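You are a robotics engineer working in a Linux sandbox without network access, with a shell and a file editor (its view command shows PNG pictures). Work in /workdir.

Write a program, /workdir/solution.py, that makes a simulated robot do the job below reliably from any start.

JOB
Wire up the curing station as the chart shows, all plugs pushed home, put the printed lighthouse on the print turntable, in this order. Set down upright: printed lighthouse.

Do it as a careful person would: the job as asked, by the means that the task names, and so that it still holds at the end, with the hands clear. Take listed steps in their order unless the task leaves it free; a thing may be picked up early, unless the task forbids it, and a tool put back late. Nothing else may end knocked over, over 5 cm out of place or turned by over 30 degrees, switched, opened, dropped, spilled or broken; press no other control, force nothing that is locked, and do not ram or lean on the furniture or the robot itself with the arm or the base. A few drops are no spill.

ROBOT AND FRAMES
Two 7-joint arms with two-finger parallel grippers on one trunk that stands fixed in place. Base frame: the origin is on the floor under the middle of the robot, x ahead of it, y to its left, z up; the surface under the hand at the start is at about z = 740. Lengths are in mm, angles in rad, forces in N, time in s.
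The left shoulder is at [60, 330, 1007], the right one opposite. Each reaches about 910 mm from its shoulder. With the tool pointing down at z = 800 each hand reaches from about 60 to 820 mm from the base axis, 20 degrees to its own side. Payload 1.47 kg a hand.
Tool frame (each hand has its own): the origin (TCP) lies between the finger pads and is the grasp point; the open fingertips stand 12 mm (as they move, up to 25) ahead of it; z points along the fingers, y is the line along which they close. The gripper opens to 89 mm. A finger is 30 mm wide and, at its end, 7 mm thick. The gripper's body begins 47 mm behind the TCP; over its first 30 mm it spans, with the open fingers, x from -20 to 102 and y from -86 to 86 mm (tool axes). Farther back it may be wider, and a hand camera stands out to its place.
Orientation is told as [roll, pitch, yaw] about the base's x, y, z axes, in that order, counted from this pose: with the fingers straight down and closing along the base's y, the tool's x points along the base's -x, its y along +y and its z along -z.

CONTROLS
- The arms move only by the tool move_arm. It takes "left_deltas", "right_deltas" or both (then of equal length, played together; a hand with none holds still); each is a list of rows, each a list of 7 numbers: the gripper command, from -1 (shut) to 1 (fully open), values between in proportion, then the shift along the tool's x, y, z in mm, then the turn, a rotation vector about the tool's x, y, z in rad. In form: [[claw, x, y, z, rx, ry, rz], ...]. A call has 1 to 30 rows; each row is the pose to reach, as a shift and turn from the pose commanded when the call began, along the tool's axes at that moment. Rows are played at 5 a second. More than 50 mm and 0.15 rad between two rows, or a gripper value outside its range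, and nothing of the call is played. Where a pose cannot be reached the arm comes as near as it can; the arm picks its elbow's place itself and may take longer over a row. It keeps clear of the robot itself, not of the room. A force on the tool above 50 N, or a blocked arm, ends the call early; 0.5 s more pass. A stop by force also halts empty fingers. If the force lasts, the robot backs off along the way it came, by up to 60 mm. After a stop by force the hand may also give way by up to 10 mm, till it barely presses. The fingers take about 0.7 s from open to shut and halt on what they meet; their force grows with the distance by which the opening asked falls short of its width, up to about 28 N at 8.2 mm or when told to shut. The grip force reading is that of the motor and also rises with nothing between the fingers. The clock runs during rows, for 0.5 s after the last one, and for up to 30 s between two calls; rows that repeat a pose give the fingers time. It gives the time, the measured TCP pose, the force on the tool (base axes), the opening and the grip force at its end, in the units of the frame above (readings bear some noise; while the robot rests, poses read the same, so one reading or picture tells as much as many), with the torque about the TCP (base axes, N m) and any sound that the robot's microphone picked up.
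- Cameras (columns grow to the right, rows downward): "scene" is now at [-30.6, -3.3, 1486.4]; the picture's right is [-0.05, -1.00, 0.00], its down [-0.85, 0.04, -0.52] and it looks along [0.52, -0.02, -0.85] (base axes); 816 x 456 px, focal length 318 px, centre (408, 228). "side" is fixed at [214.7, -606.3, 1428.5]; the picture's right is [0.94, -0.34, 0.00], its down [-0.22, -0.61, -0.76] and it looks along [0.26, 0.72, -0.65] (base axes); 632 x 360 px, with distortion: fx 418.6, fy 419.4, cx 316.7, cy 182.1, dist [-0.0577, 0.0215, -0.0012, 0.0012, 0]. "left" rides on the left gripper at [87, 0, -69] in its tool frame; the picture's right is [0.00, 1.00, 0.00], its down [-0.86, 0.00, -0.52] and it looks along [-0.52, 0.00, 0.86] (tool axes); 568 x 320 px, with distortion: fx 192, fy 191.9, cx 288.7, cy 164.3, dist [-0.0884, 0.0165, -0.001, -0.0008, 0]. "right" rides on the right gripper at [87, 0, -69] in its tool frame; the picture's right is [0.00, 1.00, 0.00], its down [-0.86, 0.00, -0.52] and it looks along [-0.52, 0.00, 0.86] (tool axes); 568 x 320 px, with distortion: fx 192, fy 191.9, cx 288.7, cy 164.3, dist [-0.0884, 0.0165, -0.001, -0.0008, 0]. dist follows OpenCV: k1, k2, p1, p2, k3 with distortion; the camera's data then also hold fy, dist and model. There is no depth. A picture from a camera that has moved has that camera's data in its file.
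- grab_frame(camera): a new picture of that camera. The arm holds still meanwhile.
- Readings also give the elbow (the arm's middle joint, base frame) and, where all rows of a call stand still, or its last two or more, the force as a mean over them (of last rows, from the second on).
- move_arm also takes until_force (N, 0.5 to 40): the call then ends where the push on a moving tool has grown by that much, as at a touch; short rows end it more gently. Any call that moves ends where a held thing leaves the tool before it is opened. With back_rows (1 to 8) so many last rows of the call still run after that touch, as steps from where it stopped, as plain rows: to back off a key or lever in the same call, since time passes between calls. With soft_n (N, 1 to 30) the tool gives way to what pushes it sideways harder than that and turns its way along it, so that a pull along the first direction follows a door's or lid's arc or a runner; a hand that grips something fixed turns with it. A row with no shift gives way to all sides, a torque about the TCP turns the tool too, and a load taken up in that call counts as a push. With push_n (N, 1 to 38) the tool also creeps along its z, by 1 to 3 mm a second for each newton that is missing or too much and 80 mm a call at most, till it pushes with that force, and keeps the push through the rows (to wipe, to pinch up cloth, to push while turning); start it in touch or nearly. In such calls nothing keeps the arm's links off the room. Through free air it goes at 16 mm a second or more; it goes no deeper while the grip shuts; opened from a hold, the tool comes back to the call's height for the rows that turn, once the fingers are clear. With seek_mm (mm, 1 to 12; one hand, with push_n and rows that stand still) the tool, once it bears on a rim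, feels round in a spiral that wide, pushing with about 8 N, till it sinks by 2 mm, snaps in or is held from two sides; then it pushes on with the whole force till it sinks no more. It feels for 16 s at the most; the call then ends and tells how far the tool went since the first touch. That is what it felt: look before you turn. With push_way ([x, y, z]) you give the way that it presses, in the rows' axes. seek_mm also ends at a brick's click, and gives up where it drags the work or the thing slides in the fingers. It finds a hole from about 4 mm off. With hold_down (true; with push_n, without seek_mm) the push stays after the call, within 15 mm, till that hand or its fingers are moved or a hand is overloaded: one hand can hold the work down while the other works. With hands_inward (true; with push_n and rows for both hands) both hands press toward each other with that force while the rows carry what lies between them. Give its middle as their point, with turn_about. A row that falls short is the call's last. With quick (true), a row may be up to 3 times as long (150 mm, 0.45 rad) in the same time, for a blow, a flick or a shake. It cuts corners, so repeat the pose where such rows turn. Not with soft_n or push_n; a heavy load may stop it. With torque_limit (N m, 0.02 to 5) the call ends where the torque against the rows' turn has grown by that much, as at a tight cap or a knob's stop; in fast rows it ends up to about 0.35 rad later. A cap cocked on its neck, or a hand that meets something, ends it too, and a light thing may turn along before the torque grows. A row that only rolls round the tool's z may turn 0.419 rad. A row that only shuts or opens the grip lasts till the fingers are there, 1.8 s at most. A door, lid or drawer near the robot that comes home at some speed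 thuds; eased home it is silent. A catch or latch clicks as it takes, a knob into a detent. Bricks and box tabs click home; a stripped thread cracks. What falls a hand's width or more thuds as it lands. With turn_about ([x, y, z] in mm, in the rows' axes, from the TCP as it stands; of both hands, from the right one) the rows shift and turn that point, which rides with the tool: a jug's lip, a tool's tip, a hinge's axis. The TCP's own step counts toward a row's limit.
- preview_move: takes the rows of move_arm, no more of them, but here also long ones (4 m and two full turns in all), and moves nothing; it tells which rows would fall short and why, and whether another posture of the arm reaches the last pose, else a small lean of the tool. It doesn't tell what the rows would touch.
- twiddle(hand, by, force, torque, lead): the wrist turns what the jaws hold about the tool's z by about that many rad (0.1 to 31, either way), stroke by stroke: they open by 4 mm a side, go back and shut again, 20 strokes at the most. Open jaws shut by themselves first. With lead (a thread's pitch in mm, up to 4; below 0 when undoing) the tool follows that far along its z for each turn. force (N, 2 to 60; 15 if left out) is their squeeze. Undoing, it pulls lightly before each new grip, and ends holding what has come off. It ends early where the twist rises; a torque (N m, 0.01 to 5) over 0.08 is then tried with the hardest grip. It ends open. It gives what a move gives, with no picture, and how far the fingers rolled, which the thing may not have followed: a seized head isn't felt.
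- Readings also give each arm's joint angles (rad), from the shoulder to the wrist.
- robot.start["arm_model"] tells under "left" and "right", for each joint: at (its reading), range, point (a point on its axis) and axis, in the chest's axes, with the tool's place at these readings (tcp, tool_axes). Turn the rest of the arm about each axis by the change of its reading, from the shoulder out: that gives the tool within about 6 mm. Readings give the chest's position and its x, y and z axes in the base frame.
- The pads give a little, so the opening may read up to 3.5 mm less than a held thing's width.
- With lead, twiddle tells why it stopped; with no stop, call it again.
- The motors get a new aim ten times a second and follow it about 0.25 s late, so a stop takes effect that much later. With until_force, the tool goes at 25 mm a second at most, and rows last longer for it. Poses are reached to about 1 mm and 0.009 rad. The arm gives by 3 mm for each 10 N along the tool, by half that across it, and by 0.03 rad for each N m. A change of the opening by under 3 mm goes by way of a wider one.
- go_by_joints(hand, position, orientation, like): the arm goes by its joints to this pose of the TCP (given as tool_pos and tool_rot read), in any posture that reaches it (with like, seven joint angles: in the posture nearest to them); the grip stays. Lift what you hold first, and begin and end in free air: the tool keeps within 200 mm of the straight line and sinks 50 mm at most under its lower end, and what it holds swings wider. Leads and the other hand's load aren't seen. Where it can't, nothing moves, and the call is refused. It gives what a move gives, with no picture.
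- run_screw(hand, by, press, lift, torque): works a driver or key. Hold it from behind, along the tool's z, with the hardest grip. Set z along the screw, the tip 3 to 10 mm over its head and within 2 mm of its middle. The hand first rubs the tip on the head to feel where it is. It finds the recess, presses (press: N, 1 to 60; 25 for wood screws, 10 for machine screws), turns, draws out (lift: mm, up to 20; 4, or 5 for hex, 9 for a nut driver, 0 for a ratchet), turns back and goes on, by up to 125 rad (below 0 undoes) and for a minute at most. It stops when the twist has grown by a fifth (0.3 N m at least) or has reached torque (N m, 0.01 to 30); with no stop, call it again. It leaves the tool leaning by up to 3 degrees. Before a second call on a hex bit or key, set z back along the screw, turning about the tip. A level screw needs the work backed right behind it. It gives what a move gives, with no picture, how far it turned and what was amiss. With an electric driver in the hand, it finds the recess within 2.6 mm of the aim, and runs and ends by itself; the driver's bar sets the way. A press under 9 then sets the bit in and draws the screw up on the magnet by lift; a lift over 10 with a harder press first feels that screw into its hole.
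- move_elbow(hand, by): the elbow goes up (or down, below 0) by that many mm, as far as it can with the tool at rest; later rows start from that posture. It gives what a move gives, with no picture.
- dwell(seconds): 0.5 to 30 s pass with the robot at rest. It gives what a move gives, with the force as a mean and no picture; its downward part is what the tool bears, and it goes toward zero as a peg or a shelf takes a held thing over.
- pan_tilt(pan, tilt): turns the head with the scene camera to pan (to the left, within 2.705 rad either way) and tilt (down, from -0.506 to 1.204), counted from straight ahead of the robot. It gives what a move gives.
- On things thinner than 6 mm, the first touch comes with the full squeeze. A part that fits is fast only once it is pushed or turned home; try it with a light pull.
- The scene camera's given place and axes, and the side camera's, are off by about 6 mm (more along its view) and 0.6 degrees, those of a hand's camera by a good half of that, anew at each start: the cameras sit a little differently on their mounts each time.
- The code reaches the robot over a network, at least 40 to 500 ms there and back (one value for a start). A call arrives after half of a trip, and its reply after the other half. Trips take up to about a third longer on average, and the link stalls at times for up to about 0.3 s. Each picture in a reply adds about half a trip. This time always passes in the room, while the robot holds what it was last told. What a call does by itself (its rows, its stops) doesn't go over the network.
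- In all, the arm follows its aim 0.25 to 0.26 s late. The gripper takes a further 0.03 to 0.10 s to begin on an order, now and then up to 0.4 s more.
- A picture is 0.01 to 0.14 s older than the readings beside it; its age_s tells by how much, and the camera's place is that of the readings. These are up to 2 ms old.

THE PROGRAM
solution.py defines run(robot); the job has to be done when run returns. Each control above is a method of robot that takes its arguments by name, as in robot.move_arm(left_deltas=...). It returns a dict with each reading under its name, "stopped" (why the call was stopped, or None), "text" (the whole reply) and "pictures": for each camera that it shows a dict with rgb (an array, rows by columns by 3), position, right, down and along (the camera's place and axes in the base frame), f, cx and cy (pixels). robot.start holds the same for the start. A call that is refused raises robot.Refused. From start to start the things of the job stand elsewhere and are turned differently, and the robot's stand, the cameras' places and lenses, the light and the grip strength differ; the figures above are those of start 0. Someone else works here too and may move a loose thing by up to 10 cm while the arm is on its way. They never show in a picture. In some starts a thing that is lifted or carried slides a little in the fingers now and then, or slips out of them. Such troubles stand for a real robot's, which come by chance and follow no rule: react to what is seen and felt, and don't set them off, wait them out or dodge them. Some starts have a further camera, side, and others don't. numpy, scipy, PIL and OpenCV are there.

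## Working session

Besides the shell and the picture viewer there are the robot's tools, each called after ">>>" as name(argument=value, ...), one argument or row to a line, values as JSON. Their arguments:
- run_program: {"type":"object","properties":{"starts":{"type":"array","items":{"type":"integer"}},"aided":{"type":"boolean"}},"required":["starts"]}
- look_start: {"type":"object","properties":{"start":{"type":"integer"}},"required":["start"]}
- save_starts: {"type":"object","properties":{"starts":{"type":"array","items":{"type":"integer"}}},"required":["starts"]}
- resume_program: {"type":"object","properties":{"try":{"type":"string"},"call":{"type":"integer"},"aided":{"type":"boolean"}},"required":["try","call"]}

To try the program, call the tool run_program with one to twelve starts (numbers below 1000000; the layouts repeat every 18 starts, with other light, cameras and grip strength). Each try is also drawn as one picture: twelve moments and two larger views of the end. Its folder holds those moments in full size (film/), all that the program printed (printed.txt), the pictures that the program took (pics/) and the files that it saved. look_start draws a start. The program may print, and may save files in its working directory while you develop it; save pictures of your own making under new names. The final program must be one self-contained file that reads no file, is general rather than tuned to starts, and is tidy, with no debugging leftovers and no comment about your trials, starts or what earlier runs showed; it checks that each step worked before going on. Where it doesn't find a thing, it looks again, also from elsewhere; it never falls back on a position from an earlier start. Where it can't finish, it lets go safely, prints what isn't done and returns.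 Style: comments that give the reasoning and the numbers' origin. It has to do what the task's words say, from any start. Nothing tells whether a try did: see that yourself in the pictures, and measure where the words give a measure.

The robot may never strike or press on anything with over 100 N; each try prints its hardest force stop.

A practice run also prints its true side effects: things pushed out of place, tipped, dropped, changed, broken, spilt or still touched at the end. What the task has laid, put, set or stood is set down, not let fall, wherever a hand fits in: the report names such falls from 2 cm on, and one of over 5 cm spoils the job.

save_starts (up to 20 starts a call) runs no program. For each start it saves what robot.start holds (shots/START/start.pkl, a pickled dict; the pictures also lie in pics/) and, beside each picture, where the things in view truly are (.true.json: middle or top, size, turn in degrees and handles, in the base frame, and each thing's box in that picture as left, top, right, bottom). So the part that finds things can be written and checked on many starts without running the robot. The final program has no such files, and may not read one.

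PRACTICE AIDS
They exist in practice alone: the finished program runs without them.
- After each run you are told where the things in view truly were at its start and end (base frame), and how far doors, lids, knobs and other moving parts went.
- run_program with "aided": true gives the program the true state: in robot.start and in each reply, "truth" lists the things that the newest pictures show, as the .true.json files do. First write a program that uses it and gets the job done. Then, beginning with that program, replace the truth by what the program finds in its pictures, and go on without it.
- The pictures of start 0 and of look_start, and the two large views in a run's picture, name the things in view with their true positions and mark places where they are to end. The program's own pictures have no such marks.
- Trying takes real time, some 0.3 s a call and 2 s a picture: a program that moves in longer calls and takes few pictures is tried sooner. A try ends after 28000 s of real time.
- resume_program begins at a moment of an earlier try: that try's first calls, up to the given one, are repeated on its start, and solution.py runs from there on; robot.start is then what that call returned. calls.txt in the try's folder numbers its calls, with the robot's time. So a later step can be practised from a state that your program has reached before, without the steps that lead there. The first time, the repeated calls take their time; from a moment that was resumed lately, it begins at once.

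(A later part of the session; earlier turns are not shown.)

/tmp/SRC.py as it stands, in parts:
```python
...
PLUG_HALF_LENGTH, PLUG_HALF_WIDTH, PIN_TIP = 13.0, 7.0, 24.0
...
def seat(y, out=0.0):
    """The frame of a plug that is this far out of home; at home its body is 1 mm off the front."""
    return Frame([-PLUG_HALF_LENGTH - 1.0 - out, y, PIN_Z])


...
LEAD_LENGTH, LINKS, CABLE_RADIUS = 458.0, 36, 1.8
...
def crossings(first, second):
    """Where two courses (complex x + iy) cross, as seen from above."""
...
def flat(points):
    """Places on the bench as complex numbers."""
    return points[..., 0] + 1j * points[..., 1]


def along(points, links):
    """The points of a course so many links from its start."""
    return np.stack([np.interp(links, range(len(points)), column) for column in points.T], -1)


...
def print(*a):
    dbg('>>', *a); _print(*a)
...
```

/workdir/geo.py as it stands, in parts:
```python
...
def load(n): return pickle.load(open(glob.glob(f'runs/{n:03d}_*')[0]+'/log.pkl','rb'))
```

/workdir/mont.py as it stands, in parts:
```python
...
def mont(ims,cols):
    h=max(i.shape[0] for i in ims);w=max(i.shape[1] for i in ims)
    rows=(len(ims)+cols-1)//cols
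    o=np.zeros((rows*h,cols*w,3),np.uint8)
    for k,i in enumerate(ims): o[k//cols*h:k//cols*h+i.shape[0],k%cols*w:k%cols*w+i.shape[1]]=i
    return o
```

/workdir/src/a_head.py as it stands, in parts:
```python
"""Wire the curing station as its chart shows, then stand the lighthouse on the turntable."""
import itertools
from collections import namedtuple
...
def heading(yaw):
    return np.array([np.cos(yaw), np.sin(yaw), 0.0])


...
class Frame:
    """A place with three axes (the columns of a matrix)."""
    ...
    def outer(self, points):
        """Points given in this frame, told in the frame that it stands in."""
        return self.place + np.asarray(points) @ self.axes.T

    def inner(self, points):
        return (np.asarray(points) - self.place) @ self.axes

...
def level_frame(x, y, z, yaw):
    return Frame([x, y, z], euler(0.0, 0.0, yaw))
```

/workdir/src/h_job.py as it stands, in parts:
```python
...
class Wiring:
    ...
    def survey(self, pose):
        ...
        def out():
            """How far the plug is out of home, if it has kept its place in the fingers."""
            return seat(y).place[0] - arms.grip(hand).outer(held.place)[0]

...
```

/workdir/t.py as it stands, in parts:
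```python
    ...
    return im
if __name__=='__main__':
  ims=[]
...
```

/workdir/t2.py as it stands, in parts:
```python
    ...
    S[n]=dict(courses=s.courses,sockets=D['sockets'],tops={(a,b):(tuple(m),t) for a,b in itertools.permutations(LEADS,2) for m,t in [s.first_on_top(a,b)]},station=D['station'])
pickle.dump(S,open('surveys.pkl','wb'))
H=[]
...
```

View /workdir/start0/pics/000_scene.png

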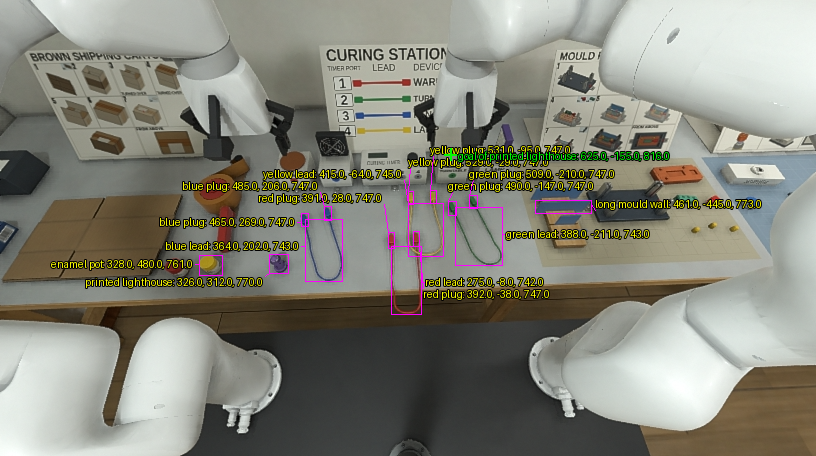

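View /workdir/v/s.png

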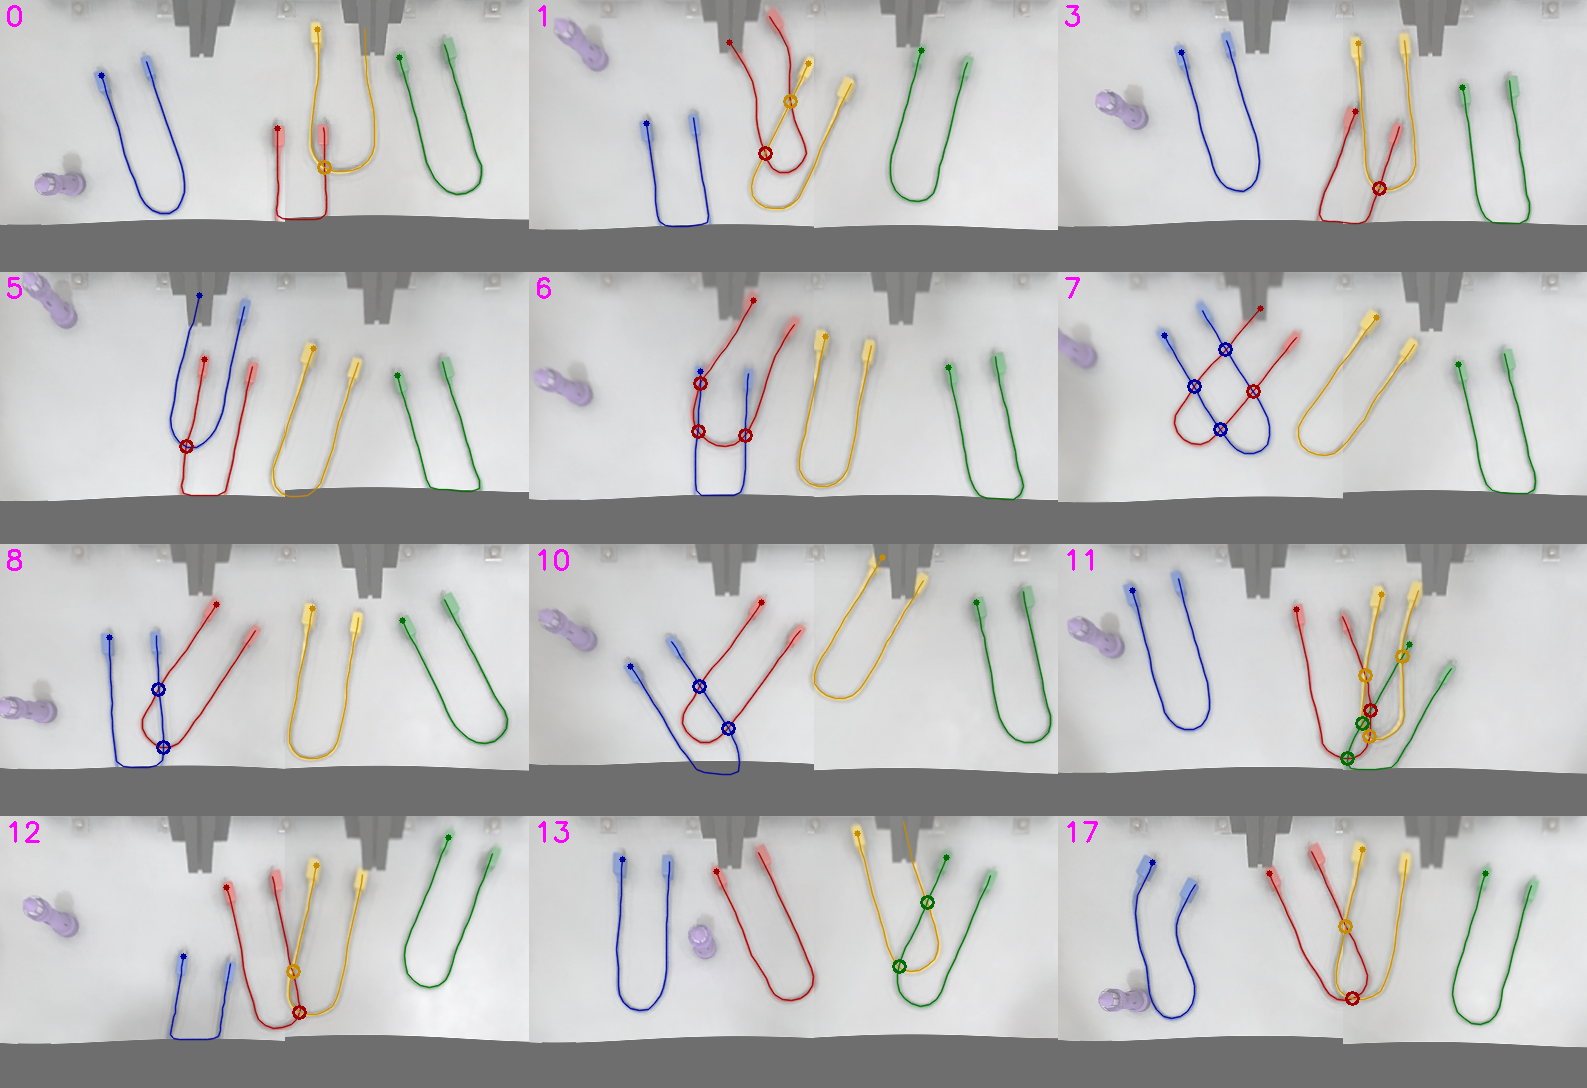

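```bash
cd /workdir; git mv 2>/dev/null; mv src/i_tower.py src/j_tower.py; mv src/h_job.py src/i_job.py
sed -i 's/^import itertools$/import functools\nimport itertools/' src/a_head.py
cat > src/h_plan.py <<'EOF'
# ---------------------------------------------------------------- planning the order of moves
# A plug is always carried over the other leads.  So how often its lead passes under another one,
# counted with signs, stays as it is, while the count of the other under it follows from the new
# course.  Two leads are hooked into each other if neither count is 0.  Costs are counted in moves.
Plug = namedtuple('Plug', 'place yaw seated')       # the place is complex, as seen from above
Move = namedtuple('Move', 'colour end goal')        # end 0 belongs in the left socket
Tangle = namedtuple('Tangle', 'lays under beneath')  # beneath: any part of the one is under the other

# Left to itself a lead has two straight legs, and turns by half a circle over its middle 8 links.
REST_HEADINGS = np.pi * (1 + np.clip((np.arange(LINKS) - 13.5) / 8, 0, 1))
# How a bending moment turns the links; the first and last three are the plugs, which keep their heading.
_SHARE = np.clip((np.arange(LINKS) - 2) / (LINKS - 5), 0, 1)
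COMPLIANCE = np.minimum.outer(_SHARE, _SHARE) - np.outer(_SHARE, _SHARE)


def ramp(value, low, high):
    """0 at low and 1 at high, in proportion between them."""
    return min(max((value - low) / (high - low), 0.0), 1.0)


def crowding(course, place):
    """What a cable near a plug adds to the cost of taking it; the open fingers need 20 mm a side."""
    return 3.0 * ramp(np.abs(course - place).min(), 44.0, 12.0) ** 2


def strain(left, right):
    """The cost of two plugs of one lead lying crossed, or so far apart that one drags the other."""
    across = (left.place - right.place) / np.exp(0.5j * (left.yaw + right.yaw))
    return 2.5 * ramp(across.imag, 55.0, -60.0) + 8.0 * ramp(abs(across), 260.0, 400.0) ** 1.5


class Lay:
    """One lead, as seen or as foretold."""

    def __init__(self, plugs, course):
        self.plugs, self.course = plugs, course
        self.loose = [plug.place for plug in plugs if not plug.seated]
        self.own_crowding = [0.0 if plug.seated else crowding(part, plug.place)
                             for plug, part in zip(plugs, (course[9:], course[:-9]))]


@functools.lru_cache(20000)
def foretold(left, right):
    """The lay that bends least from the shape of rest, as a cable does that is let down from the air."""
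    noses = [plug.place + PLUG_HALF_LENGTH * np.exp(1j * plug.yaw) for plug in (left, right)]
    easy = headings = REST_HEADINGS + left.yaw + (right.yaw - left.yaw) * _SHARE
    for _ in range(10):
        links = LEAD_LENGTH / LINKS * np.exp(1j * headings)
        miss, levers = noses[1] - noses[0] - links.sum(), np.array([-links.imag, links.real])
        pull = np.linalg.solve(levers @ COMPLIANCE @ levers.T, levers @ (headings - easy) + (miss.real, miss.imag))
        headings = headings + 0.5 * (easy + pull @ levers @ COMPLIANCE - headings)
    return Lay((left, right), noses[0] + np.concatenate([[0.0], np.cumsum(links)]) + miss * np.linspace(0, 1, LINKS + 1))


Meeting = namedtuple('Meeting', 'count touching crowding')


@functools.lru_cache(200000)
def meeting(first, second):
    """How two lays cross, and how the first crowds the loose plugs of the second."""
    signs = crossings(first.course, second.course).sign
    return Meeting(signs.sum(), signs.size > 0, sum(crowding(first.course, place) for place in second.loose))


class Planner:
    """Finds moves that leave no plug buried and no two leads hooked, by looking a few moves ahead."""
    DEPTH, WIDTH = 4, 8
    SPOTS = [complex(x, y) for x in (-70, -110, -150, -190) for y in range(-300, 301, 30)]

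    def __init__(self, survey, shoulders):
        self.shoulders = shoulders
        lays, under, beneath = {}, {}, {}
        for colour, course in survey.courses.items():
            plugs = tuple(Plug(flat(plug.place), plug.yaw, y in survey.filled)
                          for plug, y in zip(survey.plugs[colour], survey.sockets[colour]))
            lays[colour] = Lay(plugs, flat(course))
        for a, b in itertools.combinations(lays, 2):
            met, on_top = survey.first_on_top(a, b)
            under[a, b], under[b, a] = met.sign[~on_top].sum(), -met.sign[on_top].sum()
            beneath[a, b], beneath[b, a] = not on_top.all(), on_top.any()
        self.start = Tangle(lays, under, beneath)
        self.goals = {colour: foretold(*(Plug(flat(seat(y).place), 0.0, True) for y in survey.sockets[colour]))
                      for colour in lays}
        # Hooked leads pull on their plugs, the more so the farther apart they belong.
        self.hooked = {(a, b): 3.0 + np.abs(self.goals[a].course[:, None] - self.goals[b].course).min() / 20
                       for a, b in under}

    def reach(self, start, goal):
        """The cost of the better arm's stretch; it reaches about 725 mm from its shoulder."""
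        return min(max(ramp(abs(place - shoulder), 700.0, 800.0) for place in (start, goal))
                   for shoulder in self.shoulders) * 3.0

    def chores(self, lay, colour):
        """The moves that a lead needs even with no other in its way."""
        (left, right), (left_goal, right_goal) = lay.plugs, self.goals[colour].plugs
        extra = min(strain(left_goal, right), strain(left, right_goal), 1.2) if len(lay.loose) == 2 else 0.0
        return len(lay.loose) + extra + sum(lay.own_crowding)

    def drag(self, upper):
        """The cost of drawing a cable under this lead: a loose one is dragged along."""
        return 0.8 if upper.loose else 0.25

    def finishing_first(self, tangle, a, b):
        """What it costs these two leads if a is plugged in before b is touched."""
        first, second = tangle.lays[a], tangle.lays[b]
        done = meeting(self.goals[a] if first.loose else first, second)
        under = tangle.under[a, b] - done.count
        hooked = under != 0 and under + meeting(self.goals[a], self.goals[b]).count != 0
        return (self.hooked[a, b] * hooked + done.crowding + meeting(second, first).crowding
                + tangle.beneath[a, b] * self.drag(second) * len(first.loose)
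                + (done.touching if first.loose else tangle.beneath[b, a]) * self.drag(self.goals[a]) * len(second.loose))

    def outlook(self, tangle):
        """The cost of the rest, if the leads are plugged in one after the other in the best order."""
        costs = {pair: self.finishing_first(tangle, *pair) for pair in tangle.under}
        return (sum(self.chores(lay, colour) for colour, lay in tangle.lays.items())
                + min(sum(map(costs.get, itertools.combinations(order, 2))) for order in itertools.permutations(tangle.lays)))

    def goals_for(self, lay, colour, end):
        """The socket and the spots on the bench; there the legs are splayed as the cable wants them."""
        yield self.goals[colour].plugs[end]
        for spot in self.SPOTS:
            splay = (1 - 2 * end) * 0.6 * ramp(abs((spot - lay.plugs[1 - end].place).imag), 65.0, 250.0)
            if abs(spot - lay.plugs[end].place) > 25.0:
                yield Plug(spot, splay, False)

    def after(self, tangle, move):
        """The cost of a move, but for that of the grasp, and the tangle that it leaves; or None."""
        a, goal = move.colour, move.goal
        old = tangle.lays[a]
        plugs = (goal, old.plugs[1]) if move.end == 0 else (old.plugs[0], goal)
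        start = old.plugs[move.end].place
        cost = 1.0 + strain(*plugs) + self.reach(start, goal.place)
        if cost > (8.0 if goal.seated else 1.8):
            return None
        new = foretold(*plugs)
        # Things stand beside the leads' part of the bench, and what hangs over its edge cannot be seen.
        cost += 3.0 * ramp(np.abs(new.course.imag).max(), 320.0, 360.0) + ramp(new.course.real.min(), -310.0, -500.0)
        under, beneath = dict(tangle.under), dict(tangle.beneath)
        for b, other in tangle.lays.items():
            if b != a:
                met = meeting(new, other)
                cost += beneath[a, b] * self.drag(other) * (0.5 + abs(goal.place - start) / 200)
                cost += 0.0 if goal.seated else 0.05 + 0.5 * crowding(other.course, goal.place)
                under[b, a] = under[a, b] - met.count
                beneath[a, b] = under[a, b] != 0 or beneath[a, b] and met.touching
                beneath[b, a] = under[b, a] != 0 or met.touching and not beneath[a, b]
        return cost, Tangle({**tangle.lays, a: new}, under, beneath)

    def options(self, tangle, first_cost=None):
        for colour, lay in tangle.lays.items():
            for end, plug in enumerate(lay.plugs):
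                if plug.seated:
                    continue
                grasp = lay.own_crowding[end] + sum(crowding(other.course, plug.place)
                                                    for other in tangle.lays.values() if other is not lay)
                for goal in self.goals_for(lay, colour, end):
                    move = Move(colour, end, goal)
                    outcome = self.after(tangle, move)
                    if outcome:
                        yield move, outcome[0] + (first_cost(move) if first_cost else grasp), outcome[1]

    def plans(self, first_cost):
        """Series of moves with their whole cost, the best first.  first_cost tells what the first grasp costs."""
        beam = [(0.0, 0.0, (), self.start)]
        for depth in range(self.DEPTH):
            best = {}
            for total, spent, moves, tangle in beam:
                if not any(lay.loose for lay in tangle.lays.values()):
                    best[moves] = (total, spent, moves, tangle)
                for move, cost, after in self.options(tangle, None if moves else first_cost):
                    plan = (spent + cost + self.outlook(after), spent + cost, moves + (move,), after)
                    # Plans that differ only in their spots or their order would crowd out all others.
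                    kind = tuple(sorted((step.colour, step.end, step.goal.seated) for step in plan[2]))
                    if plan[0] < best.get(kind, (np.inf,))[0]:
                        best[kind] = plan
            beam = sorted(best.values(), key=lambda plan: plan[0])[:self.WIDTH * (2 if depth == 0 else 1)]
        return [(total, moves) for total, _, moves, _ in beam if moves]


EOF
cat > tp.py <<'EOF'
from dev import *
BGR={'red':(0,0,220),'yellow':(0,170,230),'green':(0,150,0),'blue':(220,60,0)}
class Fake:
    def __init__(s,d):
        s.courses,s.sockets,s.tops,s.filled=d['courses'],d['sockets'],d['tops'],set()
        s.plugs={}
        for c,P in s.courses.items():
            s.plugs[c]=[level_frame(*P[i][:2],7.,np.angle(flat(P[j])-flat(P[k]))) for i,j,k in ((1,0,2),(-2,-1,-3))]
    def first_on_top(s,a,b):
        return crossings(flat(s.courses[a]),flat(s.courses[b])),np.array(s.tops[a,b],bool)
def pic(t,txt,k=3.2):
    im=np.full((125,230,3),255,np.uint8)
    px=lambda z:np.round(np.stack([(368-np.imag(z))/k,(10-np.real(z))/k],-1)).astype(np.int32)
    cv2.line(im,(0,104),(230,104),(200,200,200))
    for c,l in t.lays.items():
        cv2.polylines(im,[px(l.course)],False,BGR[c],1,cv2.LINE_AA)
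        for p in l.plugs: cv2.circle(im,tuple(px(p.place)),3,BGR[c],-1)
    cv2.putText(im,txt,(2,120),0,.4,(0,0,0),1); cv2.rectangle(im,(0,0),(229,124),(0,0,0)); return im
if __name__=='__main__':
    S=pickle.load(open('surveys.pkl','rb')); rows=[]
    for n in map(int,sys.argv[1:]):
        d=S[n]; st=d['station']; st=st['left'] if isinstance(st,dict) else st
        st=Frame(*st) if isinstance(st,tuple) else st
        P=Planner(Fake(d),[flat(st.inner([60,330*s,0])) for s in (1,-1)])
        t=P.start; ims=[pic(t,f'{n} h{P.outlook(t):.1f}')]; tot=0; t0=time.time(); out=[]
        while any(l.loose for l in t.lays.values()) and len(ims)<16:
            P.start=t
            def fc(m): 
                lay=t.lays[m.colour]; return lay.own_crowding[m.end]+sum(crowding(o.course,lay.plugs[m.end].place) for o in t.lays.values() if o is not lay)
            total,moves=P.plans(fc)[0]; m=moves[0]; c,t2=P.after(t,m); g=fc(m); t=t2; tot+=c+g
            ims.append(pic(t,f'{m.colour[0]}{"LR"[m.end]} {c:.1f}+{g:.1f} tot{total:.1f}'))
            out.append(m.colour[0]+'LR'[m.end]+('' if m.goal.seated else '(%d,%d)'%(m.goal.place.real,m.goal.place.imag)))
        print(n,'%.1f hook %.1f'%(tot,P.outlook(t)),'%.1fs'%(time.time()-t0),*out)
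        ims+= [np.full_like(ims[0],255)]*(-len(ims)%7); rows+=ims
    cv2.imwrite('v/s.png',mont(rows,7))
EOF
python3 tp.py 0 1 7 11
```

```text
Traceback (most recent call last):
  File "/workdir/tp.py", line 24, in <module>
    P=Planner(Fake(d),[flat(st.inner([60,330*s,0])) for s in (1,-1)])
  File "/tmp/SRC.py", line 1000, in __init__
    met, on_top = survey.first_on_top(a, b)
                  ~~~~~~~~~~~~~~~~~~~^^^^^^
  File "/workdir/tp.py", line 10, in first_on_top
    return crossings(flat(s.courses[a]),flat(s.courses[b])),np.array(s.tops[a,b],bool)
                                                            ~~~~~~~~^^^^^^^^^^^^^^^^^^
ValueError: setting an array element with a sequence. The requested array has an inhomogeneous shape after 1 dimensions. The detected shape was (2,) + inhomogeneous part.
```

```bash
cd /workdir; python3 - <<'EOF'
import pickle
S=pickle.load(open('surveys.pkl','rb')); print(S[1]['tops'][('red','yellow')], type(S[1]['station']))
EOF
sed -i 's/np.array(s.tops\[a,b\],bool)/np.array(s.tops[a,b][1],bool)/' tp.py; python3 tp.py 0 1 7 11
```

```text
((array([13.15566963, 26.03301188]), array([11.08439675,  4.65306187]), array([-1.,  1.])), array([ True, False])) <class 'dict'>
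0 11.1 hook 0.0 9.4s bR(-70,30) bL yR rL(-70,120) rR rL yL bR gL gR
1 16.1 hook 0.0 9.5s bR(-190,120) yL(-110,60) bL rL rR yL yR gL gR bR
7 12.0 hook 0.0 5.6s yL gL gR yR bR rL bL rR
11 18.9 hook 0.0 11.6s yR(-150,-210) gR rR(-190,-150) bR(-190,90) bL gL rL(-110,90) rR rL yL yR bR
```

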